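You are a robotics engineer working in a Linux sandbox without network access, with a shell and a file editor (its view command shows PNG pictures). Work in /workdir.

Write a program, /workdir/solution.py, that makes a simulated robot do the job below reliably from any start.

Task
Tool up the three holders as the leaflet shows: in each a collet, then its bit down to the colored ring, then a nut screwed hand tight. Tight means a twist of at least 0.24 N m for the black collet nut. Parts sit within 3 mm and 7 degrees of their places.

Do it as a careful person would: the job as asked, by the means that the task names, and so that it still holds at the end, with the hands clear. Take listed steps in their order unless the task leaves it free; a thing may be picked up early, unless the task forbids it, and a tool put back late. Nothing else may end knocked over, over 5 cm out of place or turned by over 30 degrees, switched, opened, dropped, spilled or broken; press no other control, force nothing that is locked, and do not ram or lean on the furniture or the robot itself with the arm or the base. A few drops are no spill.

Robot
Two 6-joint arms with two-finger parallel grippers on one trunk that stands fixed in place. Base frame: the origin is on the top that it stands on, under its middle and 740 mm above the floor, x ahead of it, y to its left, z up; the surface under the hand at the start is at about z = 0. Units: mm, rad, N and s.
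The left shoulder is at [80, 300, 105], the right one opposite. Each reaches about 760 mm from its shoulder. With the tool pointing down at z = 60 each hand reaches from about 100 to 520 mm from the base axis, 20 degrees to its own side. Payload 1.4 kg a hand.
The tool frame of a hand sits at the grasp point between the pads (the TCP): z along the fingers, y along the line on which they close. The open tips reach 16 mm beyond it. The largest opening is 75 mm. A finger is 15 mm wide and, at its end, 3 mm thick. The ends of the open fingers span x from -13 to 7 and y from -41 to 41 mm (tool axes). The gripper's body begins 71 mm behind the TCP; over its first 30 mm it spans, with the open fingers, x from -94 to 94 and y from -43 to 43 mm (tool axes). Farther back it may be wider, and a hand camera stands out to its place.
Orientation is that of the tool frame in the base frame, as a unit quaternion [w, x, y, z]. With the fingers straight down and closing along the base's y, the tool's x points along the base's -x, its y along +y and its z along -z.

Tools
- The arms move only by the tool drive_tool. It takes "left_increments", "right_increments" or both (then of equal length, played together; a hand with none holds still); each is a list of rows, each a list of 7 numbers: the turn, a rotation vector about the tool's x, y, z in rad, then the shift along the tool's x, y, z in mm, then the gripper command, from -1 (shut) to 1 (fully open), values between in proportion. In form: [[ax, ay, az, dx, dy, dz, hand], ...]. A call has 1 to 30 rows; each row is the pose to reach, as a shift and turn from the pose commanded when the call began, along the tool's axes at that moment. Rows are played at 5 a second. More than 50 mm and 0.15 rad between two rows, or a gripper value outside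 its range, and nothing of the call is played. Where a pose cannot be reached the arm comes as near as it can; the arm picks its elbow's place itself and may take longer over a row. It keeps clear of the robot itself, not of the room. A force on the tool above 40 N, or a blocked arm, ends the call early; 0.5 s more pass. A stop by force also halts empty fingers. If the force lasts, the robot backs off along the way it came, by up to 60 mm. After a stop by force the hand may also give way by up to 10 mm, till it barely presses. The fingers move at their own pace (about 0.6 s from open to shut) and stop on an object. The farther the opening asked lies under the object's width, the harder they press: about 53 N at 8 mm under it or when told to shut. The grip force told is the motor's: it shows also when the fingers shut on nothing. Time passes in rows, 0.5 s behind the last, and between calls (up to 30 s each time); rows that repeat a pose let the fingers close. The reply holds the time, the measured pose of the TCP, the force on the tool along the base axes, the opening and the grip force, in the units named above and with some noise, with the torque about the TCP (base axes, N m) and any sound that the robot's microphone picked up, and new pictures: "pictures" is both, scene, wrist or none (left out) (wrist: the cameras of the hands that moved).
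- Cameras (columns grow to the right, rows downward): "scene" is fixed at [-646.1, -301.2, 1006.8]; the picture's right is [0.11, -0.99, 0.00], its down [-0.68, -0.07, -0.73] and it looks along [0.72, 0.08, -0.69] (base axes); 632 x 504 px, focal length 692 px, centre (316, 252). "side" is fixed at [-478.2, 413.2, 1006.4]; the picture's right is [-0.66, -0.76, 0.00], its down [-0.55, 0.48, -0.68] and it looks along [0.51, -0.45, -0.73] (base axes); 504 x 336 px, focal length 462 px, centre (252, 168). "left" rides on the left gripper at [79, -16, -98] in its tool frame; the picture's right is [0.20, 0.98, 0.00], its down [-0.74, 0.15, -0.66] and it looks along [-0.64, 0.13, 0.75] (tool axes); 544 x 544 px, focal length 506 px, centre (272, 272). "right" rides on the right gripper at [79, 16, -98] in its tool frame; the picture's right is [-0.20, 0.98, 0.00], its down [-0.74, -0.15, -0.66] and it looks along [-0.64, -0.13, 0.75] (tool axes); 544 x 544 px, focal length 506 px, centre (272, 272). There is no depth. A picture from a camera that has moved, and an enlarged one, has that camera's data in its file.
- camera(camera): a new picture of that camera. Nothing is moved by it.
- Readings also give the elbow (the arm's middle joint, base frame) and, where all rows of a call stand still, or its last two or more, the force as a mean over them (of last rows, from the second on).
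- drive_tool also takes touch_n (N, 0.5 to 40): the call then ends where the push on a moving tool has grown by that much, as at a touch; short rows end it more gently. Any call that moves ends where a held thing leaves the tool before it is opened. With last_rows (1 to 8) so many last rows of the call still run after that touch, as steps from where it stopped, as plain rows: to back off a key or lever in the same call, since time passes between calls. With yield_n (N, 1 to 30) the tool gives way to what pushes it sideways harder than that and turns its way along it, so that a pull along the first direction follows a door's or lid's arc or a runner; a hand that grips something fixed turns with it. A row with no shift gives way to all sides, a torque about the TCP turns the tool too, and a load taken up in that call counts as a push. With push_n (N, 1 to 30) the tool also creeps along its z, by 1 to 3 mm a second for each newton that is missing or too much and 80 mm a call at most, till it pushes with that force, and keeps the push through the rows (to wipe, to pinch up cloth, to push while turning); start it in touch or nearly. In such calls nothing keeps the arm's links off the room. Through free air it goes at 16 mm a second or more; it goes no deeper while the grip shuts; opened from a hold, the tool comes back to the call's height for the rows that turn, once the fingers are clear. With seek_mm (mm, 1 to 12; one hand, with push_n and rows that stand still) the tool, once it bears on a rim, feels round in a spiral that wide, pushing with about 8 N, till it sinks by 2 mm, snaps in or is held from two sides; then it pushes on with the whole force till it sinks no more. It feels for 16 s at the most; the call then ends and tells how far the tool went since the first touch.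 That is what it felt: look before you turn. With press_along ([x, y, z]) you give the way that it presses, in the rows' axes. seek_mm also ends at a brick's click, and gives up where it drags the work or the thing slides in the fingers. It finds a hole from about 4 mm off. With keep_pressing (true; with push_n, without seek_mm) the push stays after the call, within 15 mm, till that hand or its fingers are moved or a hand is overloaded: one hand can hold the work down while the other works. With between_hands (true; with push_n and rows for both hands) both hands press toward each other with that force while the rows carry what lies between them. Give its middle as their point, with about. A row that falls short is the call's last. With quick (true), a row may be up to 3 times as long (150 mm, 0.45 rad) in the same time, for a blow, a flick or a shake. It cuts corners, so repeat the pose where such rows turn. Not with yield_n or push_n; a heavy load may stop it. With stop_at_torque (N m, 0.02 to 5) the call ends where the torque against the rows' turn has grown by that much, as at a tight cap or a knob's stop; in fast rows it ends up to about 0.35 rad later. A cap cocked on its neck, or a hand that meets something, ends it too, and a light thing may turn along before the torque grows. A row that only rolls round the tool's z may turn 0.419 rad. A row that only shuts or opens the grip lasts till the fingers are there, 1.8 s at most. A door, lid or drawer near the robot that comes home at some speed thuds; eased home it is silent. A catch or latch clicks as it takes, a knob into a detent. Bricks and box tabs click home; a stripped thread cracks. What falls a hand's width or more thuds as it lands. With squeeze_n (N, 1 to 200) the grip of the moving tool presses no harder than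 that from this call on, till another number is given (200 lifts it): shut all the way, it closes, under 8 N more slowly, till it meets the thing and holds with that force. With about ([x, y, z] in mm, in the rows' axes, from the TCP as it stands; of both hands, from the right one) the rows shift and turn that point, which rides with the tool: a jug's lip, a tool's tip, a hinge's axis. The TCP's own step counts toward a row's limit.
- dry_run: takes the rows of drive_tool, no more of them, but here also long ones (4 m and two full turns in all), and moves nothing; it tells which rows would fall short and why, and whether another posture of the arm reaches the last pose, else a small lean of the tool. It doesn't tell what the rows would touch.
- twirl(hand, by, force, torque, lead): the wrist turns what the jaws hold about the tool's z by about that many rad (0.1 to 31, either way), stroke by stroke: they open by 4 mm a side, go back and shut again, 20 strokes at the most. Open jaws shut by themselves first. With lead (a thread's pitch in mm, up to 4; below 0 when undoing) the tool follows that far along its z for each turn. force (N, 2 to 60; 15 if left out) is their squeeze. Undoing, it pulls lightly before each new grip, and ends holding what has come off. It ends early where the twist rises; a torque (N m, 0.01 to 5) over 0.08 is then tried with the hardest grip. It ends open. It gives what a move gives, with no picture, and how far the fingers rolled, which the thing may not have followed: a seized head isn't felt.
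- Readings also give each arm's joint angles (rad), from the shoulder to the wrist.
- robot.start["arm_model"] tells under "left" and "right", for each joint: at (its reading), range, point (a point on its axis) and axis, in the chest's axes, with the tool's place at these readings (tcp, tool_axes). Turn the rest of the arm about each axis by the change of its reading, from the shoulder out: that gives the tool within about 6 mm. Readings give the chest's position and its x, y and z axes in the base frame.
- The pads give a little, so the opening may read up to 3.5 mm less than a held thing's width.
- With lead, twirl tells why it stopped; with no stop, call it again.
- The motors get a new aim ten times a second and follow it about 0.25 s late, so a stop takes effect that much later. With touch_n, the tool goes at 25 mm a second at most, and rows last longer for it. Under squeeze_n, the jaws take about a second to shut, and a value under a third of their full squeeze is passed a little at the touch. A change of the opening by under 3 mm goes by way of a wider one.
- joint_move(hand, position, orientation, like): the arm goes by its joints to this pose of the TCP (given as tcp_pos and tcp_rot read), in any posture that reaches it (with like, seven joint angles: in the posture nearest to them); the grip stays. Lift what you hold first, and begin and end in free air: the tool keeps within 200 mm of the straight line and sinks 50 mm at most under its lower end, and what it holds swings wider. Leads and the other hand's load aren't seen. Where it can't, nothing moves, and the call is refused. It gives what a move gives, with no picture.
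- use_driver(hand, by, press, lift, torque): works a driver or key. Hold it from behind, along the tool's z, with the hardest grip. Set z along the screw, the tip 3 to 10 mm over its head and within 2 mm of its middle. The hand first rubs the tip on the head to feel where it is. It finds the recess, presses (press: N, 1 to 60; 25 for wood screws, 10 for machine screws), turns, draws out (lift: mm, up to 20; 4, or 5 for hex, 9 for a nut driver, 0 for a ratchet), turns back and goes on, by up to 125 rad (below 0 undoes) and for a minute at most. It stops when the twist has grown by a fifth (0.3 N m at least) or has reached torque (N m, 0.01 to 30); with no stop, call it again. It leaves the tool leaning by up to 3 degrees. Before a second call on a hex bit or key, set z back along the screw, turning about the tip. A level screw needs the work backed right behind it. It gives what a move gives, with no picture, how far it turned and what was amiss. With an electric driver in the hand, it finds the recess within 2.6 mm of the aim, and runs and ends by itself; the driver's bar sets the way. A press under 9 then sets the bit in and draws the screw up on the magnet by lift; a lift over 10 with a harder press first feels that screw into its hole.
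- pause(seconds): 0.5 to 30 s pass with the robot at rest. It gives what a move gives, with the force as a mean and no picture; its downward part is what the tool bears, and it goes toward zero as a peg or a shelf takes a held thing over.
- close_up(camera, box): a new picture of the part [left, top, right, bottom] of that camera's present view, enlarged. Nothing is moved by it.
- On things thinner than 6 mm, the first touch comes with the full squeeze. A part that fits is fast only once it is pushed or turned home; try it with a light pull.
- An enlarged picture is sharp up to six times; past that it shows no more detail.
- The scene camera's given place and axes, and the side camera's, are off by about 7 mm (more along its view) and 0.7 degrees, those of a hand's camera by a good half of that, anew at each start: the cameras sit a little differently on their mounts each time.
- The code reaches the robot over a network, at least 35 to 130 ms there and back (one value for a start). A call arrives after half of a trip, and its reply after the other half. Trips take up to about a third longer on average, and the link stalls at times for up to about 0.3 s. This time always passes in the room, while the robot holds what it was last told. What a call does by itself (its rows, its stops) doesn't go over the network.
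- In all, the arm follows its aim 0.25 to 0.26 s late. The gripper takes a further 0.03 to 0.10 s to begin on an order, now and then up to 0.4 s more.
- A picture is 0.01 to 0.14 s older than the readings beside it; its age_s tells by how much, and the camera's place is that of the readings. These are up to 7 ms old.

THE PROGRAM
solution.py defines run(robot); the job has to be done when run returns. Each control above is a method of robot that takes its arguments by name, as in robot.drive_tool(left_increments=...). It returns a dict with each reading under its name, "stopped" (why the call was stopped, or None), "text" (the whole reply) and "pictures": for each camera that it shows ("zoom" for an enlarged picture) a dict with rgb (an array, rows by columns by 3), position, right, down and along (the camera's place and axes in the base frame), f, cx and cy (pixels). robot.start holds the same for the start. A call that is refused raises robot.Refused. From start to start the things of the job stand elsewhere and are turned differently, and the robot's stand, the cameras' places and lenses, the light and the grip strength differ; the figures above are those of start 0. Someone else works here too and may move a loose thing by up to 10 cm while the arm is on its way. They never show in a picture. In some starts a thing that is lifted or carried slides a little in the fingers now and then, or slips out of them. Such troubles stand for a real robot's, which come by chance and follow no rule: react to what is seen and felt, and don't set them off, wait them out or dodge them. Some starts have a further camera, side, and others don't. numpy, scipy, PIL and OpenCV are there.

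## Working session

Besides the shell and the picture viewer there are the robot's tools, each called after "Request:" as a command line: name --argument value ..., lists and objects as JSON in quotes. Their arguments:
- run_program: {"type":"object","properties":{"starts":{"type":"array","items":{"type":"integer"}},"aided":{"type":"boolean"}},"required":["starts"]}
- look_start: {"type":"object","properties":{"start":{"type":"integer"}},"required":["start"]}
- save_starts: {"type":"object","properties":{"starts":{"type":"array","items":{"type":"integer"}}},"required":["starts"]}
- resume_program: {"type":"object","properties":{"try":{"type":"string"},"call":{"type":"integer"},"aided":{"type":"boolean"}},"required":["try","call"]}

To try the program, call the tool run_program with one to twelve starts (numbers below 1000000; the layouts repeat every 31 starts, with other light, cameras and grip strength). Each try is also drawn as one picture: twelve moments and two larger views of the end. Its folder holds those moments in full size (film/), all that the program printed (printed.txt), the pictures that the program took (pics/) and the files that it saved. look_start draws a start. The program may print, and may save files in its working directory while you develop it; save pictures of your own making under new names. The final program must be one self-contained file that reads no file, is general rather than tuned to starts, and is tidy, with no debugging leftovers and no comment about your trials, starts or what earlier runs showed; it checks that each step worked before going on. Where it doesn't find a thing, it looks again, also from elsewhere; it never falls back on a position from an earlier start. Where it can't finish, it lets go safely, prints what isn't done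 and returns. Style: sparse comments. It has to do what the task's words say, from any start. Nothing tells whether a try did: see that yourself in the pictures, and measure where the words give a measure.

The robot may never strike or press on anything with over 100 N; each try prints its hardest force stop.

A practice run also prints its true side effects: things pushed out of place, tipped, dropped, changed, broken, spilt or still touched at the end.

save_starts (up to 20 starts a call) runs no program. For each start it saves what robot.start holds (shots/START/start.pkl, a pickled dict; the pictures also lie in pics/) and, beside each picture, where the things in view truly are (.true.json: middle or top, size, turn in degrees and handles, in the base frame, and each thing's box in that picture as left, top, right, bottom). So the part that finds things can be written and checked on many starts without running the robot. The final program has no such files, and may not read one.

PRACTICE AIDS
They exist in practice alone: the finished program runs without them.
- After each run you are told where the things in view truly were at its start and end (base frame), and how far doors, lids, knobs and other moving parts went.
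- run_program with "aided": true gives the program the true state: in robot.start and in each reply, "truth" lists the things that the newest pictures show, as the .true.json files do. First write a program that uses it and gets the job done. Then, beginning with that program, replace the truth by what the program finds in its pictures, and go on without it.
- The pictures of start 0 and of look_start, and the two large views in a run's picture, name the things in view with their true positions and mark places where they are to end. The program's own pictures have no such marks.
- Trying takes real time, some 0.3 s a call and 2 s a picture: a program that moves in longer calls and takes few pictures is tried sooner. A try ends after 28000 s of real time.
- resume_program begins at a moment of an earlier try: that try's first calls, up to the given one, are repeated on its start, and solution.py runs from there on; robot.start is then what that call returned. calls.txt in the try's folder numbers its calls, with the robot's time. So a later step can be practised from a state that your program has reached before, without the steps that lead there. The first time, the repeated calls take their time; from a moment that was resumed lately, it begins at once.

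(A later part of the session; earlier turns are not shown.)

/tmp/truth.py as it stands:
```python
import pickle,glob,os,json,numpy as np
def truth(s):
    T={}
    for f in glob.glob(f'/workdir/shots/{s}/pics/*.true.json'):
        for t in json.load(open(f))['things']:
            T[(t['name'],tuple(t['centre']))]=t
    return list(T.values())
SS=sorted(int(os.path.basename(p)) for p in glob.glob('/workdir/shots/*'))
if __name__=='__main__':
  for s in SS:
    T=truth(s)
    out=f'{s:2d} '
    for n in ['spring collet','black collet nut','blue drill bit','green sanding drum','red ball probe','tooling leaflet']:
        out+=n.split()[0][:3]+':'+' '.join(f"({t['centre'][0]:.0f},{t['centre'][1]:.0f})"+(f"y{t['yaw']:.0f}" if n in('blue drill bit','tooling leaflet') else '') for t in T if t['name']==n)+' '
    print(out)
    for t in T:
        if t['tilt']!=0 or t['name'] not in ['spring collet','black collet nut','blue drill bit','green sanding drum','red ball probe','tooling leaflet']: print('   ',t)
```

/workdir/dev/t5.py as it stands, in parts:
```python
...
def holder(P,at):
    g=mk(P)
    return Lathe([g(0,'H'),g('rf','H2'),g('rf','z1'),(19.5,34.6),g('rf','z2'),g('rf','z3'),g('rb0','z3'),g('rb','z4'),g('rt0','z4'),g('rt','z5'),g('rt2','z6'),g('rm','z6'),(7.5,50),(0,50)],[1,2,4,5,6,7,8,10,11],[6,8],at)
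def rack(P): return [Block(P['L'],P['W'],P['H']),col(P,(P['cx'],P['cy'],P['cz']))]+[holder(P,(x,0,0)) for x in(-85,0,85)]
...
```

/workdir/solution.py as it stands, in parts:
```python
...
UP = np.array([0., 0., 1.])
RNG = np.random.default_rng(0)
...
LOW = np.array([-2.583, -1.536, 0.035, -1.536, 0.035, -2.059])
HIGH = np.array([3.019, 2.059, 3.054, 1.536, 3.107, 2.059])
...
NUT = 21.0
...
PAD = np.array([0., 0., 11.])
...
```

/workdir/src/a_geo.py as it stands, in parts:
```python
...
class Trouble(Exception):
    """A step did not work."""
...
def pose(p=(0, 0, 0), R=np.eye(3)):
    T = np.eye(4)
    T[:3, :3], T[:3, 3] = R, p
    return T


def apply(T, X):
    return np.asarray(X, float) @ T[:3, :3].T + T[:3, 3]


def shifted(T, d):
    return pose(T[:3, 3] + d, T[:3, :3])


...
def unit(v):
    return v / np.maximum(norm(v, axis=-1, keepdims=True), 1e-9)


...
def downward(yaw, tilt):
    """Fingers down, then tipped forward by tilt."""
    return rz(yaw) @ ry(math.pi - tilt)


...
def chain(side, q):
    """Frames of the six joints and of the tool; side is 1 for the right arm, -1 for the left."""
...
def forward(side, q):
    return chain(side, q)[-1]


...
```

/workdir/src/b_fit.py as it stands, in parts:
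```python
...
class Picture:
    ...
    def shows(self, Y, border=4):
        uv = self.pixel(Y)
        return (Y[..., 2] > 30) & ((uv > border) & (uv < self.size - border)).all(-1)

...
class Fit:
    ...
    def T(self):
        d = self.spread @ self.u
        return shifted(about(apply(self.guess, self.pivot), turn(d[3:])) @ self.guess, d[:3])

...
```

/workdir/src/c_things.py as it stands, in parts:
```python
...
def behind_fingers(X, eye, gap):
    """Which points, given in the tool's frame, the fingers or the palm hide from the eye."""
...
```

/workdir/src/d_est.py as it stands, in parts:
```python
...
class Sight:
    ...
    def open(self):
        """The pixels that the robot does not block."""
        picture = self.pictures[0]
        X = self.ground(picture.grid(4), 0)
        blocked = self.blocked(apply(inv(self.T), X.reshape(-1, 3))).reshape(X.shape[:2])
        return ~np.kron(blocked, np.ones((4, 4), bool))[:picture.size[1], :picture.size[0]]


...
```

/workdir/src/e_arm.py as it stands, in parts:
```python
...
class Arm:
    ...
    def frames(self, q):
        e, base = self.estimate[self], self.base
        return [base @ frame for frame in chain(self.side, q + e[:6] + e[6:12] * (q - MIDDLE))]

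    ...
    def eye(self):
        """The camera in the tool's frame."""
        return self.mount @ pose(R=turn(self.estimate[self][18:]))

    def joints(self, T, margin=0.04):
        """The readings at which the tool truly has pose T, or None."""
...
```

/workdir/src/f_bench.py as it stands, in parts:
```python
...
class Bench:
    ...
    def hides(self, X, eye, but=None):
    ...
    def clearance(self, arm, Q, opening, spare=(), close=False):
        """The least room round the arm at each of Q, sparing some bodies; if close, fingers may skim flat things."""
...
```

```bash
cd /workdir && python3 /tmp/truth.py; cat dev/t8.py dev/lib.py dev/tile.py; ls runs
```

```text
 0 spr:(81,-35) (37,-162) (243,-11) bla:(532,-375) (408,-356) (153,-234) blu:(85,113)y-45 gre:(120,78) red:(49,148) too:(400,85)y-29 
 1 spr:(130,-86) (414,-106) (380,10) bla:(622,-486) (422,-361) (482,-562) blu:(262,7)y-45 gre:(297,-28) red:(226,42) too:(629,-22)y-42 
 3 spr:(198,-218) (395,-46) (339,61) bla:(274,-210) (512,-142) (607,-213) blu:(226,42)y-45 gre:(262,7) red:(191,78) too:(650,-29)y-51 
 5 spr:(91,-141) (178,-256) bla:(455,-316) (607,-252) (575,-512) blu: gre: red:(120,78) too:(270,-11)y-141 
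    {'name': 'tooling leaflet', 'centre': [270.0, -11.0, 180.0], 'size': [420.0, 193.0, 265.0], 'yaw': -141.0, 'tilt': 18, 'foot_top_z': [0.0, 359.0], 'box': [0, 0, 278, 289]}
 6 spr:(71,36) (300,-124) (370,-31) bla:(538,-288) (293,-233) (543,-479) blu:(226,113)y-45 gre:(262,78) red:(191,148) too:(480,169)y-59 
    {'name': 'spring collet', 'centre': [370.0, -31.0, 16.0], 'size': [21.0, 20.0, 31.0], 'yaw': 28.0, 'tilt': 1, 'foot_top_z': [0.0, 32.0]}
 7 spr:(113,-1) (591,-173) (410,30) bla:(375,-240) (622,-409) (465,-379) blu:(297,42)y-45 gre:(332,7) red:(262,78) too:(586,93)y-48 
 8 spr:(325,123) (563,-103) (269,215) bla:(324,-221) (762,-541) (634,-260) blu:(297,42)y-45 gre:(332,7) red:(262,78) too:(626,52)y-51 
 9 spr:(130,139) (310,-163) (226,-180) bla:(280,-257) (624,-270) (594,-180) blu:(262,78)y-45 gre:(297,42) red:(226,113) too:(544,124)y-39 
10 spr:(55,72) (251,-170) (303,66) bla:(522,-236) (373,-380) (439,-325) blu:(191,78)y-45 gre:(226,42) red:(156,113) too:(612,-20)y-37 
11 spr:(179,134) (229,-92) (298,39) bla:(337,-339) (624,-365) (567,-225) blu:(226,42)y-45 gre:(262,7) red:(191,78) too:(634,-44)y-37 
12 spr:(64,69) (283,260) (252,141) bla:(398,-80) (557,-75) (758,-110) blu:(230,90)y0 gre:(280,90) red:(180,90) too:(554,256)y18 
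13 spr:(349,44) (262,-202) (228,-227) bla:(422,-14) (387,-395) (553,-491) blu:(191,78)y-45 gre:(226,42) red:(156,113) too:(525,94)y-43 
14 spr:(164,-58) (267,-234) (355,65) bla:(384,-338) (634,-284) (647,-194) blu:(226,113)y-45 gre:(262,78) red:(191,148) too:(526,138)y-56 
15 spr:(166,97) (399,75) (414,-29) bla:(405,-241) (375,-324) (487,-479) blu:(297,42)y-45 gre:(332,7) red:(262,78) too:(685,-79)y-37 
16 spr:(224,-81) (373,145) (255,171) bla:(507,119) (505,-68) (679,-13) blu:(230,90)y0 gre:(280,90) red:(180,90) too:(528,348)y0 
17 spr:(308,79) (199,165) (428,-151) bla:(374,-122) (381,-357) (505,-411) blu:(156,42)y-45 gre:(191,7) red:(120,78) too:(566,-51)y-38 
18 spr:(414,21) (278,-211) (452,-25) bla:(723,-485) (327,-185) (490,-371) blu:(262,78)y-45 gre:(297,42) red:(226,113) too:(587,95)y-51 
19 spr:(19,124) (261,81) (430,-119) bla:(653,-495) (551,-186) (502,-358) blu:(191,78)y-45 gre:(226,42) red:(156,113) too:(613,-19)y-38 
20 spr:(311,-144) (240,-218) (-1,118) bla:(564,-255) (461,8) (371,-250) blu:(226,113)y-45 gre:(262,78) red:(191,148) too:(562,136)y-48 
21 spr:(192,-86) (166,-40) (259,233) bla:(439,-453) (540,-145) (599,-202) blu:(226,113)y-45 gre:(262,78) red:(191,148) too:(632,37)y-41 
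22 spr:(284,-36) (290,61) (82,124) bla:(373,-112) (442,-441) (559,-450) blu:(191,7)y-45 gre:(226,-28) red:(156,42) too:(569,-57)y-38 
23 spr:(273,206) (164,-100) (201,-70) bla:(417,-419) (559,-93) (256,-224) blu:(226,113)y-45 gre:(262,78) red:(191,148) too:(571,100)y-44 
24 spr:(312,-214) (243,-123) (335,-58) bla:(598,-322) (505,-75) (526,-535) blu:(297,42)y-45 gre:(332,7) red:(262,78) too:(642,35)y-44 
25 spr:(300,0) (231,-169) (62,168) bla:(542,-448) (422,-341) (668,-329) blu:(191,78)y-45 gre:(226,42) red:(156,113) too:(571,52)y-39 
26 spr:(296,-29) (406,-90) (318,-75) bla:(510,-305) (601,-400) (512,-482) blu:(191,7)y-45 gre:(226,-28) red:(156,42) too:(559,-32)y-40 
27 spr:(256,212) (179,52) (336,-293) bla:(652,-407) (774,-319) (414,-408) blu:(297,42)y-45 gre:(332,7) red:(262,78) too:(665,-12)y-32 
28 spr:(248,-309) (115,75) (273,183) bla:(490,-341) (600,-521) (650,-388) blu:(226,42)y-45 gre:(262,7) red:(191,78) too:(556,-77)y-55 
29 spr:(278,-25) (152,-191) (204,-148) bla:(676,-486) (317,-480) (486,-342) blu:(156,42)y-45 gre:(191,7) red:(120,78) too:(566,-83)y-53 
    {'name': 'spring collet', 'centre': [204.0, -148.0, 16.0], 'size': [21.0, 20.0, 31.0], 'yaw': 69.0, 'tilt': 1, 'foot_top_z': [0.0, 31.0]}
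30 spr:(181,-36) (154,-222) (263,-44) bla:(241,-245) (454,-315) (502,-389) blu:(156,42)y-45 gre:(191,7) red:(120,78) too:(495,7)y-34 
31 spr:(81,-35) (37,-162) (243,-11) bla:(532,-375) (408,-356) (153,-234) blu:(85,113)y-45 gre:(120,78) red:(49,148) too:(400,85)y-29 
32 spr:(130,-86) (414,-106) (380,10) bla:(622,-486) (422,-361) (482,-562) blu:(262,7)y-45 gre:(297,-28) red:(226,42) too:(629,-22)y-42 
33 spr:(494,-66) (456,24) (306,-197) bla:(299,-260) (553,-151) (550,-392) blu:(262,78)y-45 gre:(297,42) red:(226,113) too:(653,36)y-49 
35 spr:(114,125) (242,-94) (132,-126) bla:(423,-287) (555,-216) (433,-443) blu:(226,113)y-45 gre:(262,78) red:(191,148) too:(546,67)y-38 
36 spr:(91,-141) (178,-256) bla:(455,-316) (607,-252) (575,-512) blu: gre:(190,8) red:(120,78) too:(270,-11)y-141 
    {'name': 'green sanding drum', 'centre': [190.0, 8.0, 33.0], 'size': [12.0, 12.0, 62.0], 'yaw': -38.0, 'tilt': 1, 'foot_top_z': [2.0, 64.0]}
    {'name': 'tooling leaflet', 'centre': [270.0, -11.0, 180.0], 'size': [420.0, 193.0, 265.0], 'yaw': -141.0, 'tilt': 18, 'foot_top_z': [0.0, 359.0], 'box': [0, 0, 252, 266]}
64 spr:(494,-66) (456,24) (306,-197) bla:(299,-260) (553,-151) (550,-392) blu:(262,78)y-45 gre:(297,42) red:(226,113) too:(650,39)y-49 
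66 spr:(114,125) (242,-94) (132,-126) bla:(423,-287) (555,-216) (433,-443) blu:(226,113)y-45 gre:(262,78) red: too:(546,67)y-38 
67 spr:(91,-141) (178,-256) (268,38) bla:(455,-316) (607,-252) (575,-512) blu:(155,42)y-43 gre:(190,8) red:(120,78) too:(270,-11)y-141 
    {'name': 'green sanding drum', 'centre': [190.0, 8.0, 33.0], 'size': [12.0, 12.0, 62.0], 'yaw': -38.0, 'tilt': 1, 'foot_top_z': [2.0, 64.0]}
    {'name': 'tooling leaflet', 'centre': [270.0, -11.0, 180.0], 'size': [420.0, 193.0, 265.0], 'yaw': -141.0, 'tilt': 18, 'foot_top_z': [0.0, 359.0], 'box': [0, 0, 275, 293]}
from lib import *
from truth import *
class Fake:
    def __init__(s,S): s.start=S;s.n=0
    def close_up(s,camera,box):
        s.n+=1
        p=dict(s.start['pictures'][camera]);l,t,r,b=box;k=min(2.,p['rgb'].shape[1]/(r-l))
        p['rgb']=cv2.resize(p['rgb'][t:b,l:r],(round((r-l)*k),round((b-t)*k)),interpolation=cv2.INTER_CUBIC);k=p['rgb'].shape[1]/(r-l)
        p.update(f=p['f']*k,cx=(p['cx']-l)*k,cy=(p['cy']-t)*k);return {'pictures':{'zoom':p}}
ims=[];_f=Sight.fit_near;SC=[]
def fn(self,bodies,T,pivot,sigma,but=None):
    F=_f(self,bodies,T,pivot,sigma,but);X=apply(self.T@F.T,pivot)
    if len(bodies)==1 and not isinstance(bodies[0],Card):
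        nm='nut' if bodies[0].section[0,0]>12 else 'collet';d=min([norm(np.array(t['centre'])-X) for t in Tr if t['name'].endswith(nm)]);SC.append((nm,d<45,F.score,F.count,s,X.round()))
    elif len(bodies)==1: SC.append(('leaf',norm(np.array([t for t in Tr if 'leaflet' in t['name']][0]['centre'])-X)<55,F.score,F.count,s,X.round()))
    else:
        b=[t for t in Tr if 'drill' in t['name']]
        if b:
            c=np.array(b[0]['centre'],float);c=c+(rz(math.radians(b[0]['yaw']))@(270,-50,0) if len(bodies)==4 else 0)
            SC.append(('rack' if len(bodies)==4 else 'stand',norm(c-X)<40,F.score,F.count,s,X.round()))
    return F
Sight.fit_near=fn
for s in (list(map(int,sys.argv[1:])) or SS):
    Tr=truth(s);t0=time.time();S=start(s);R=Fake(S);B=Bench(R);out=f'{s} '
    cam=B.cameras[0];si=cam.sight(S['pictures'][cam.name]);B.seek(si)
    L=[t for t in Tr if 'leaflet' in t['name']][0]
    if B.leaflet: e=B.estimate[B.leaflet];out+=f"leaf {e[0]-L['centre'][0]:.0f} {e[1]-L['centre'][1]:.0f} {math.degrees(wrap(e[2]-math.radians(L['yaw']))):.1f} "
    else: out+='NOLEAF '
    for n in('rack','stand'):
        t=getattr(B,n);out+=f'{n} {np.round(B.estimate[t]*(1,1,57.3))} ' if t else f'no {n} '
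    out+=''.join(c[0] for c in B.bits)+' '
    for p in B.loose:
        d=min(norm(np.array(t['centre'])-p.p) for t in Tr if p.kind.name==t['name'].split()[-1]);out+=f'{p.kind.name[0]}{d:.0f} '
    print(out,'zooms',R.n,f'{time.time()-t0:.1f}s',flush=True)
    im=si.pictures[0].rgb.copy();im[~si.open]=im[~si.open]*.6+(60,0,60)
    for t in B.things:
        E=np.vstack([b.edges(apply(inv(t.T),si.T[:3,3])) for b in t.bodies])
        for p in si.pixel(apply(t.T,E[:,:3])): cv2.circle(im,tuple(p.astype(int)),0,(0,255,0),-1)
    cv2.putText(im,str(s),(5,30),0,1,(255,255,0),2);ims.append(cv2.resize(im,(474,378),interpolation=cv2.INTER_AREA))
plot.grid(ims[:12],4,'/workdir/v/a.png')

for nm in('leaf','rack','stand','collet','nut'):
    g=sorted([(round(float(c[2]),2),c[3],c[4]) for c in SC if c[0]==nm and c[1]]);b=sorted([(round(float(c[2]),2),c[3],c[4],c[5][:2].tolist()) for c in SC if c[0]==nm and not c[1]])[::-1]
    print(nm,len(g),len(b),'true lowest',g[:14],'\n    false highest',b[:8])
import sys,glob,pickle,os,json,time
sys.path[:0]=['/workdir/dev','/tmp']
for _f in sorted(glob.glob('/workdir/src/[a-y]_*.py')): exec(compile(open(_f).read(),_f,'exec'))
import plot
np.set_printoptions(precision=3,suppress=True,linewidth=170)
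def start(s): return pickle.load(open(f'/workdir/shots/{s}/start.pkl','rb'))
def overlay(pic,fits,label='',gamma=.75,scale=1):
    im=(255*(pic.rgb/255.)**gamma).astype(np.uint8);im=cv2.resize(im,None,fx=scale,fy=scale,interpolation=cv2.INTER_CUBIC)
    for F in fits:
        uv,n,_=F.project(pic,F.outline())
        if not len(uv): continue
        d,w=pic.nearest_edge(uv,n,2)
        for p,g in zip(uv,(abs(d)<1.2)&(w>.3)): cv2.circle(im,tuple(np.round((p*scale-.5)*16).astype(int)),14,(0,255,0) if g else (255,0,255),-1,cv2.LINE_AA,4)
    cv2.putText(im,label,(5,15),0,.5,(255,255,0));return im
def bundle(P,names,items,reaches,damp=.3):
    """items: (make(P)->bodies, fit, pictures)"""
    for reach in reaches:
        n=len(names);H=np.eye(n)*damp;b=np.zeros(n);sc=[];cache={}
        for make,F,pics in items:
            if make not in cache: cache[make]=(make(P),[make({**P,a:P[a]+1e-4}) for a in names])
            F.bodies,var=cache[make];F.refine(pics,(reach,));sc.append(F.score)
            T=F.T;eye=inv(T)[:3,3];ed=lambda B:np.vstack([x.edges(eye) for x in B]);E=ed(F.bodies)
            v=~hidden(F.bodies,E[:,:3],eye)
            if F.covered: v&=~F.covered(apply(T,E[:,:3]))
            D=[ed(B) for B in var];D=[(d if d.shape==E.shape else E)[v] for d in D];E=E[v]
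            Hs=np.zeros((n+6,n+6));bs=np.zeros(n+6)
            for pic in pics:
                k=pic.shows(apply(T,E[:,:3]));uv,nn,J=F.project(pic,E)
                if not len(uv): continue
                d,w=pic.nearest_edge(uv,nn,reach);w=w/(1+(d/(.6*reach))**2)**2
                A=np.hstack([np.array([((pic.pixel(apply(T,x[k,:3]))-uv)*nn).sum(1)*1e4 for x in D]).T,(J*nn[:,None]).sum(2)])
                Hs+=A.T@(A*w[:,None]);bs+=A.T@(w*d)
            Hs[n:,n:]+=2*np.eye(6);bs[n:]-=2*F.u;K=Hs[:n,n:]@inv(Hs[n:,n:])
            H+=Hs[:n,:n]-K@Hs[n:,:n];b+=bs[:n]-K@bs[n:]
        dx=np.linalg.solve(H,b)
        for a,d in zip(names,dx): P[a]+=d
        print(reach,np.mean(sc).round(3),np.min(sc).round(2),abs(dx).max().round(3))
    print({a:(round(float(P[a]),2),round(float(s),2)) for a,s in zip(names,np.sqrt(np.diag(inv(H)))*.5)})
    for make,F,pics in items: F.bodies=make(P);F.refine(pics,(2,2))
    print(np.array([F.score for _,F,_ in items]).round(2))
def shot(run,name):
    j=json.load(open(f'/workdir/runs/{run}/pics/{name}.json'));j['rgb']=cv2.imread(f'/workdir/runs/{run}/pics/{name}.png')[...,::-1].copy();return j
import sys,glob
from PIL import Image,ImageDraw
def tile(fs,out,n=3,size=None):
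    ims=[Image.open(f).convert('RGB') for f in fs]
    if size: ims=[im.resize((int(im.width*size/max(im.size)),int(im.height*size/max(im.size))),Image.LANCZOS) for im in ims]
    w=max(i.width for i in ims);h=max(i.height for i in ims)
    W=Image.new('RGB',(w*min(n,len(ims)),h*((len(ims)+n-1)//n)))
    for i,(im,f) in enumerate(zip(ims,fs)):
        ImageDraw.Draw(im).text((4,4),f.split('/')[-1][:-4],fill=(255,255,0));W.paste(im,(w*(i%n),h*(i//n)))
    W.save(out)
if __name__=='__main__':
    a=sys.argv;tile(a[4:],a[1],int(a[2]),int(a[3]) or None)
003_start1
005_start1
006_start1
006_start8
007_start1
007_start8
008_start1
008_start8
009_start1
010_start1
011_start1
012_start1
013_start1
```

View /workdir/start0/pics/000_scene.png

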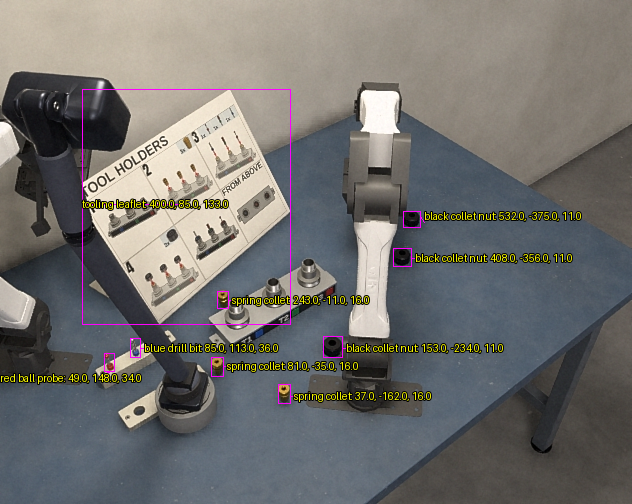

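View /workdir/start0/pics/000_side.png

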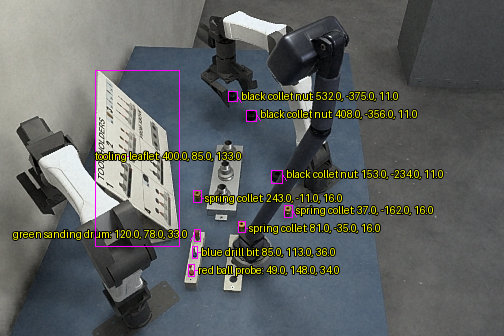

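```bash
cd /workdir && grep -v '^   fit' runs/012_start1/printed.txt | tail -42 | cut -c1-260; echo; cut -c1-240 runs/013_start1/printed.txt | head -24; ls runs/012_start1 | head -30; python3 - <<'E'
import pickle
L=pickle.load(open('/workdir/runs/012_start1/log.pkl','rb'))
for n,name,kw,r in L:
    if r['stopped']: print(n,r['text'])
E
```

```text
0 q [ 410.  208. 1801.  955. 1614.  571.] F [1.2, 0.5, 0.3] M [-0.33, 0.05, -0.03] gap 32.8 57.5 [(3.0, [71.0, 92.0])]
1 q [ 410.  208. 1801.  955. 1616.  572.] F [-0.1, 1.0, -0.2] M [-0.18, 0.0, 0.12] gap 32.8 58.5 [(3.0, [71.0, 92.0])]
2 q [ 410.  208. 1801.  955. 1616.  578.] F [1.7, -0.4, 0.1] M [0.07, -0.05, 0.33] gap 32.8 58.1 [(2.0, [71.0, 92.0])]
3 q [ 408.  208. 1801.  956. 1618.  586.] F [-0.5, -1.1, -0.8] M [0.24, 0.02, 0.51] gap 32.8 57.8 [(2.0, [71.0, 92.0])]
4 q [ 408.  208. 1801.  960. 1621.  618.] F [-0.2, -1.5, -0.1] M [0.17, -0.04, 0.49] gap 32.8 56.9 [(2.0, [71.0, 92.0])]
5 q [ 407.  208. 1801.  963. 1625.  644.] F [0.7, 0.4, 1.7] M [-0.03, 0.0, 0.5] gap 32.8 56.2 [(1.0, [71.0, 92.0])]
6 q [ 407.  208. 1801.  965. 1628.  661.] F [2.7, -0.8, 2.5] M [0.24, -0.01, 0.61] gap 32.8 55.7 [(0.0, [71.0, 92.0])]
7 q [ 405.  208. 1801.  967. 1628.  686.] F [1.7, -0.5, 0.6] M [0.05, -0.05, 0.56] gap 32.4 55.4 [(0.0, [71.0, 92.0])]
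8 q [ 403.  206. 1803.  969. 1632.  714.] F [2.2, -0.2, 2.2] M [0.13, -0.1, 0.62] gap 32.4 55.0 [(-1.0, [71.0, 92.0])]
9 q [ 403.  206. 1803.  972. 1635.  740.] F [2.2, -1.1, 2.8] M [0.12, -0.04, 0.68] gap 32.4 54.4 [(-2.0, [71.0, 92.0])]
10 q [ 401.  206. 1803.  974. 1637.  759.] F [1.8, 0.2, 1.9] M [0.03, 0.1, 0.74] gap 32.4 54.2 [(-3.0, [71.0, 92.0])]
11 q [ 401.  206. 1803.  976. 1641.  782.] F [2.6, -0.8, 0.0] M [0.09, -0.05, 0.78] gap 32.4 54.7 [(-4.0, [71.0, 92.0])]
12 q [ 401.  206. 1803.  979. 1644.  808.] F [2.5, -0.5, 1.9] M [0.12, -0.03, 0.87] gap 32.4 54.8 [(-5.0, [71.0, 92.0])]
13 q [ 400.  206. 1803.  983. 1646.  831.] F [2.7, 0.1, 1.6] M [-0.03, -0.02, 0.91] gap 32.4 54.9 [(-6.0, [71.0, 92.0])]
calls 14 time 271.3

0 q [ 410.  208. 1801.  955. 1616.  574.] F [0.3, -0.4, 0.6] M [-0.15, 0.01, 0.27] gap 32.8 57.8 [(2.0, [71.0, 92.0])]
1 q [ 408.  208. 1801.  963. 1625.  634.] F [0.8, -0.4, 0.4] M [0.13, -0.01, 0.44] gap 32.8 55.8 [(2.0, [71.0, 92.0])]
2 q [ 405.  208. 1801.  967. 1628.  688.] F [1.6, 0.8, 2.3] M [0.11, -0.04, 0.66] gap 32.4 54.7 [(0.0, [71.0, 92.0])]
3 q [ 401.  206. 1801.  972. 1637.  749.] F [3.0, 0.6, 2.3] M [0.09, -0.13, 0.73] gap 32.4 54.1 [(-2.0, [71.0, 92.0])]
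4 q [ 400.  206. 1801.  981. 1644.  813.] F [2.8, 0.0, 2.2] M [0.2, -0.11, 0.88] gap 32.4 54.6 [(-5.0, [71.0, 92.0])]
5 q [ 400.  206. 1801.  990. 1653.  887.] F [3.7, -0.8, 2.2] M [0.18, -0.04, 0.97] gap 32.4 55.6 [(-8.0, [71.0, 92.0])]
6 q [ 398.  206. 1803.  998. 1660.  946.] F [3.7, -1.3, 1.9] M [0.16, -0.12, 1.16] gap 32.8 56.2 [(-10.0, [71.0, 92.0])]
7 q [ 396.  202. 1805. 1005. 1663. 1007.] F [5.8, 0.9, 4.0] M [0.05, 0.0, 1.25] gap 32.8 57.2 [(-12.0, [71.0, 92.0])]
8 q [ 396.  201. 1808. 1011. 1669. 1070.] F [5.6, 0.3, 3.5] M [0.05, 0.06, 1.44] gap 32.8 57.7 [(-15.0, [71.0, 92.0])]
9 q [ 396.  195. 1815. 1030. 1670. 1215.] F [4.4, 1.7, 2.9] M [0.12, -0.14, 0.81] gap 33.5 57.9 [(-15.0, [71.0, 92.0])]
10 q [ 394.  194. 1817. 1035. 1670. 1265.] F [4.3, 1.9, 2.3] M [-0.02, -0.05, 1.16] gap 33.1 58.2 [(-16.0, [71.0, 92.0])]
11 q [ 394.  194. 1819. 1040. 1670. 1311.] F [5.5, -0.7, 3.2] M [0.09, 0.06, 1.48] gap 33.1 58.0 [(-16.0, [71.0, 92.0])]
12 q [ 393.  192. 1819. 1066. 1665. 1491.] F [2.9, 3.3, 2.7] M [-0.18, -0.14, 0.45] gap 32.8 56.9 [(-18.0, [71.0, 92.0])]
13 q [ 394.  190. 1822. 1072. 1663. 1548.] F [5.0, 4.7, 3.7] M [-0.27, -0.02, 0.65] gap 32.8 56.5 [(-18.0, [71.0, 92.0])]
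14 q [ 393.  187. 1827. 1072. 1660. 1588.] F [5.3, 3.6, 3.1] M [-0.1, 0.05, 1.0] gap 32.8 55.9 [(-18.0, [71.0, 92.0])]
15 q [ 391.  182. 1833. 1079. 1662. 1672.] F [4.5, 2.4, 2.4] M [-0.08, 0.09, 1.03] gap 33.1 57.8 [(-18.0, [71.0, 92.0])]
16 q [ 389.  182. 1833. 1091. 1663. 1749.] F [4.3, 2.2, 2.7] M [-0.09, -0.05, 1.09] gap 33.1 58.2 [(-19.0, [71.0, 92.0])]
17 q [ 391.  180. 1834. 1101. 1667. 1829.] F [6.2, 0.5, 3.6] M [-0.02, 0.06, 1.17] gap 33.1 58.0 [(-19.0, [71.0, 92.0])]
18 q [ 393.  169. 1847. 1100. 1667. 1901.] F [7.2, 1.4, 2.8] M [-0.11, 0.25, 1.29] gap 33.1 58.0 [(-20.0, [71.0, 92.0])]
  !! 20 drive_tool None ['right hand out of reach, approached as far as the arm can: row 2 (row 2: joint 6 at its end (1 is at the shoulder); short by 2.0 mm and 0.052 rad)', "right joints allow a turn about the tool's z of: [0.0, -4.189]"]
19 q [ 391.  169. 1847. 1101. 1665. 1915.] F [5.6, 1.8, 3.2] M [-0.16, 0.0, 1.3] gap 33.1 57.6 [(-20.0, [71.0, 92.0])]
calls 20 time 280.1
calls.txt
film
film.png
log.pkl
pics
printed.txt
solution.py
```

```bash
cd /workdir && cat > src/g_plan.py <<'E'


# ---------------------------------------------------------------- planning

STRIDE = np.array([400, 450, 380, 240, 170, 90])
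TILTS = np.radians([-25, -12, 0, 8, 16, 24, 31, 37, 42, 47, 51])
YAWS = np.radians(np.arange(-180, 180, 12))
Stance = namedtuple('Stance', 'cost arm tilt yaw')
NOWHERE = Stance(math.inf, None, 0, 0)


def travel(a, b):
    """Roughly how far the hand goes between two joint positions."""
    return norm((a - b) * STRIDE, axis=-1)


def route(arm, goal, opening):
    """Corners of a free way through the air; near its ends it may be as tight as they are."""
    room = partial(arm.bench.clearance, arm, opening=opening, floor=35)
    start, ends = arm.q, room([arm.q, goal]) - 2

    def roomy(Q, margin):
        return room(Q) >= np.minimum(margin, np.minimum(ends[0] + 0.1 * travel(Q, start), ends[1] + 0.1 * travel(Q, goal)))

    def free(a, b, margin):
        return roomy(np.linspace(a, b, 2 + int(travel(a, b) / 14)), margin).all()

    for margin in (25, 25, 16, 10):
        if free(start, goal, margin):
            return [start, goal]
        Q = start + np.clip(RNG.uniform(-0.4, 1.4, (900, 1)), 0, 1) * (goal - start)
        Q += RNG.normal(size=Q.shape) * RNG.uniform(0.1, 1.3, (900, 1)) * (0.35, 0.5, 0.45, 0.4, 0.2, 0.4)
        Q = Q[((Q > LOW + 0.1) & (Q < HIGH - 0.1)).all(1) & (abs(Q[:, 4] - 1.57) < 1) & (Q[:, 2] > 0.6)]
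        Q = np.vstack([start, goal, Q[roomy(Q, margin + 4)][:300]])
        length, checked = travel(Q[:, None], Q) + 40, set()
        length += length ** 2 / 3000
        for _ in range(250):
            before = dijkstra(length, indices=0, return_predecessors=True)[1]
            if before[1] < 0:
                break
            path = [1]
            while path[-1]:
                path.append(before[path[-1]])
            for i, j in zip(path, path[1:]):
                if (i, j) not in checked and not free(Q[i], Q[j], margin):
                    length[i, j] = length[j, i] = 0
                    break
                checked.add((i, j))
            else:
                return list(Q[path[::-1]])
    raise Trouble('no free way for the arm')


def grasp(kind, rest, yaw, tilt):
    """The tool's pose, from the origin of a part that is turned by rest, for gripping it."""
    R = rest[:3, :3] @ downward(yaw, tilt)
    pad = UP * (kind.low + 5 * math.cos(tilt) + max(6.8 * math.sin(tilt), -4.4 * math.sin(tilt)))
    return pose(rest[:3, :3] @ pad - R @ PAD, R)


def away(T):
    """The direction in which the hand comes and goes."""
    return unit(UP - T[:3, 2])


def stances(arm, poses, opening, spare):
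    """The cost of working through each list of poses, by how much room and joint travel is left."""
    costs, rows = np.full(len(poses), math.inf), {}
    for i, group in enumerate(poses):
        Q = list(itertools.takewhile(lambda q: q is not None, (arm.joints(T, 0.08) for T in group)))
        if len(Q) == len(group) and abs(np.diff(Q, axis=0)).max() < 0.9:
            rows[i] = Q
    if rows:
        Q = np.array(list(rows.values()))
        room = arm.bench.clearance(arm, Q.reshape(-1, 6), opening, spare, close=True).reshape(len(Q), -1).min(1)
        strain = 0.12 * Q[:, 0, 5] ** 2 + 0.8 * (Q[:, 0, 4] - 1.57) ** 2 + 4 * np.maximum(0.75 - Q[..., 2].min(1), 0)
        costs[list(rows)] = np.where(room > 3, strain + 0.012 * np.maximum(22 - room, 0) ** 2, math.inf)
    return costs


def best_stance(arm, tilt, poses, opening, spare):
    costs = stances(arm, [poses(yaw) for yaw in YAWS], opening, spare)
    return Stance(costs.min() + (tilt - 0.14) ** 2 + 0.4 * (arm.side < 0), arm, tilt, YAWS[costs.argmin()])


def table_stance(arm, tilt, kind, T, spare=()):
    """How best to pick up or set down a part that has pose T."""
    def poses(yaw):
        G = shifted(grasp(kind, T, yaw, tilt), T[:3, 3])
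        return [G, shifted(G, 30 * away(G) - UP * kind.foot * 0.4), shifted(G, 70 * away(G))]

    return best_stance(arm, tilt, poses, kind.width + 26, spare)


def holder_stance(arm, tilt, kind, x):
    """How best to put a part into a holder."""
    bench = arm.bench
    foot, entry = apply(bench.rack.T, (x, 0, 0)), bench.top(x) - kind.foot

    def poses(yaw):
        G = shifted(grasp(kind, np.eye(4), yaw, tilt), foot + UP * kind.seat)
        return [G, shifted(G, 45 * away(G)), shifted(G, UP * (entry + 10 - kind.seat))]

    return best_stance(arm, tilt, poses, kind.width + 16, bench.stack(x))


def stroke_range(arm, x):
    """The tilt and the widest run of yaws, falling, through which the hand can turn a nut."""
    bench = arm.bench
    seat, best = apply(bench.rack.T, (x, 0, NUT.seat)), (0, 0, [])
    yaws = math.atan2(*(seat - arm.foot)[1::-1]) + np.arange(1.68, -1.7, -0.12)
    for tilt in TILTS[2:]:
        poses = [shifted(grasp(NUT, np.eye(4), yaw, tilt), seat) for yaw in yaws]
        costs = stances(arm, [[shifted(G, -3 * UP), shifted(G, 8 * UP)] for G in poses], 54, bench.stack(x))
        for good, run in itertools.groupby(zip(costs, yaws), lambda pair: pair[0] < 3):
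            run = [yaw for _, yaw in run]
            merit = len(run) / (1 + 2 * tilt ** 2)
            if good and len(run) > 2 and merit > best[0]:
                best = merit, tilt, run
    if not best[0]:
        raise Trouble('no room to turn the nut')
    return best[1:]


def postures(arm, count):
    """Random joint positions with the hand pointing more or less down."""
    Q = RNG.uniform((-1.3, -0.9, 0.7, -0.6, 1.3, -1.7), (2.2, 0.8, 2.5, 0.9, 1.85, 1.7), (count, 6))
    Q[:, 3] = math.pi - Q[:, 1] - Q[:, 2] - Q[:, 3]
    return Q[((Q > LOW + 0.12) & (Q < HIGH - 0.12)).all(1)]


def viewpoints(arm, X, worth):
    """Joint positions, best first, from which the hand's camera shows most of the points X."""
    Q = postures(arm, 2500)
    Q = Q[arm.bench.clearance(arm, Q, 75, floor=70) > 28][:700]
    eyes = arm.frames(Q)[-1] @ arm.eye
    Y = (X - eyes[:, None, :3, 3]) @ eyes[:, :3, :3]
    shown = arm.lens.shows(Y, 30)
    shown[shown] = ~behind_fingers(apply(arm.eye, Y[shown]), arm.eye[:3, 3], 75)
    gain = shown * worth * np.clip((560 - norm(Y, axis=2)) / 280, 0, 1) / (1 + travel(Q, arm.q)[:, None] / 2500)
    best = np.argsort(-gain.sum(1))[:12]
    for i in best:
        gain[i, shown[i]] *= ~arm.bench.hides(X[shown[i]], eyes[i, :3, 3])
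    return sorted(((gain[i].sum(), arm, Q[i]) for i in best), key=lambda view: -view[0])[:3]


def resting_place(arm):
    """Joint positions with the hand drawn in, away from the work."""
    Q = np.array([-0.3, -0.75, 1.75, 1.9, 1.57, 0]) + RNG.normal(size=(300, 6)) * (0.3, 0.15, 0.2, 0, 0, 0)
    Q[:, 3] = np.minimum(math.pi - Q[:, 1] - Q[:, 2], HIGH[3] - 0.15)
    return Q
E
python3 - <<'E'
import sys; sys.path.insert(0,'/workdir/dev')
from lib import *
for q2 in (-1.0,-.8,-.6,-.4,-.2,0):
  for q3 in (1.6,2.0,2.3,2.6):
    q=np.array([0,q2,q3,min(math.pi-q2-q3,1.4),1.57,0]);F=chain(1,q)
    print(q2,q3,'tcp',F[6][:3,3].round(),'z',F[6][:3,2].round(2),'elbow',F[2][:3,3].round(),'wrist',F[3][:3,3].round())
q=np.array([0.01,.443,1.288,1.414,1.555,0]);print(forward(1,q))
E
```

```text
-1.0 1.6 tcp [ 147. -300.  344.] z [ 0.91  0.   -0.42] elbow [-142. -300.  248.] wrist [ -53. -300.  484.]
-1.0 2.0 tcp [ 161. -300.  224.] z [ 0.68  0.   -0.74] elbow [-142. -300.  248.] wrist [  32. -300.  431.]
-1.0 2.3 tcp [ 141. -300.  135.] z [ 0.43  0.   -0.9 ] elbow [-142. -300.  248.] wrist [  78. -300.  371.]
-1.0 2.6 tcp [  95. -300.   56.] z [ 0.14  0.   -0.99] elbow [-142. -300.  248.] wrist [ 104. -300.  300.]
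-0.8 1.6 tcp [ 193. -300.  326.] z [ 0.81  0.   -0.59] elbow [-109. -300.  289.] wrist [  25. -300.  503.]
-0.8 2.0 tcp [ 183. -300.  205.] z [ 0.52  0.   -0.86] elbow [-109. -300.  289.] wrist [  97. -300.  434.]
-0.8 2.3 tcp [ 146. -300.  122.] z [ 0.24  0.   -0.97] elbow [-109. -300.  289.] wrist [ 131. -300.  366.]
-0.8 2.6 tcp [  99. -300.   51.] z [ 0.  0. -1.] elbow [-109. -300.  289.] wrist [ 143. -300.  292.]
-0.6 1.6 tcp [ 235. -300.  299.] z [ 0.68  0.   -0.74] elbow [ -69. -300.  323.] wrist [ 105. -300.  506.]
-0.6 2.0 tcp [ 201. -300.  183.] z [ 0.33  0.   -0.94] elbow [ -69. -300.  323.] wrist [ 162. -300.  424.]
-0.6 2.3 tcp [ 148. -300.  109.] z [ 0.04  0.   -1.  ] elbow [ -69. -300.  323.] wrist [ 182. -300.  351.]
-0.6 2.6 tcp [ 135. -300.   35.] z [ 0.  0. -1.] elbow [ -69. -300.  323.] wrist [ 179. -300.  275.]
-0.4 1.6 tcp [ 270. -300.  264.] z [ 0.52  0.   -0.86] elbow [ -23. -300.  348.] wrist [ 184. -300.  493.]
-0.4 2.0 tcp [ 214. -300.  157.] z [ 0.14  0.   -0.99] elbow [ -23. -300.  348.] wrist [ 224. -300.  401.]
-0.4 2.3 tcp [ 184. -300.   85.] z [ 0.  0. -1.] elbow [ -23. -300.  348.] wrist [ 228. -300.  326.]
-0.4 2.6 tcp [ 167. -300.   12.] z [ 0.  0. -1.] elbow [ -23. -300.  348.] wrist [ 211. -300.  252.]
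-0.2 1.6 tcp [ 298. -300.  223.] z [ 0.33  0.   -0.94] elbow [  28. -300.  364.] wrist [ 259. -300.  465.]
-0.2 2.0 tcp [ 236. -300.  126.] z [-0.  0. -1.] elbow [  28. -300.  364.] wrist [ 280. -300.  367.]
-0.2 2.3 tcp [ 225. -300.   52.] z [-0.  0. -1.] elbow [  28. -300.  364.] wrist [ 269. -300.  292.]
-0.2 2.6 tcp [ 193. -300.  -17.] z [-0.  0. -1.] elbow [  28. -300.  364.] wrist [ 237. -300.  224.]
0 1.6 tcp [ 317. -300.  178.] z [ 0.14  0.   -0.99] elbow [  80. -300.  369.] wrist [ 327. -300.  422.]
0 2.0 tcp [ 284. -300.   81.] z [ 0.  0. -1.] elbow [  80. -300.  369.] wrist [ 328. -300.  322.]
0 2.3 tcp [ 259. -300.   10.] z [ 0.  0. -1.] elbow [  80. -300.  369.] wrist [ 303. -300.  251.]
0 2.6 tcp [ 214. -300.  -50.] z [ 0.  0. -1.] elbow [  80. -300.  369.] wrist [ 258. -300.  190.]
[[  -1.      -0.01    -0.004  399.736]
 [  -0.01     1.       0.016 -293.975]
 [   0.003    0.016   -1.     123.558]
 [   0.       0.       0.       1.   ]]
```

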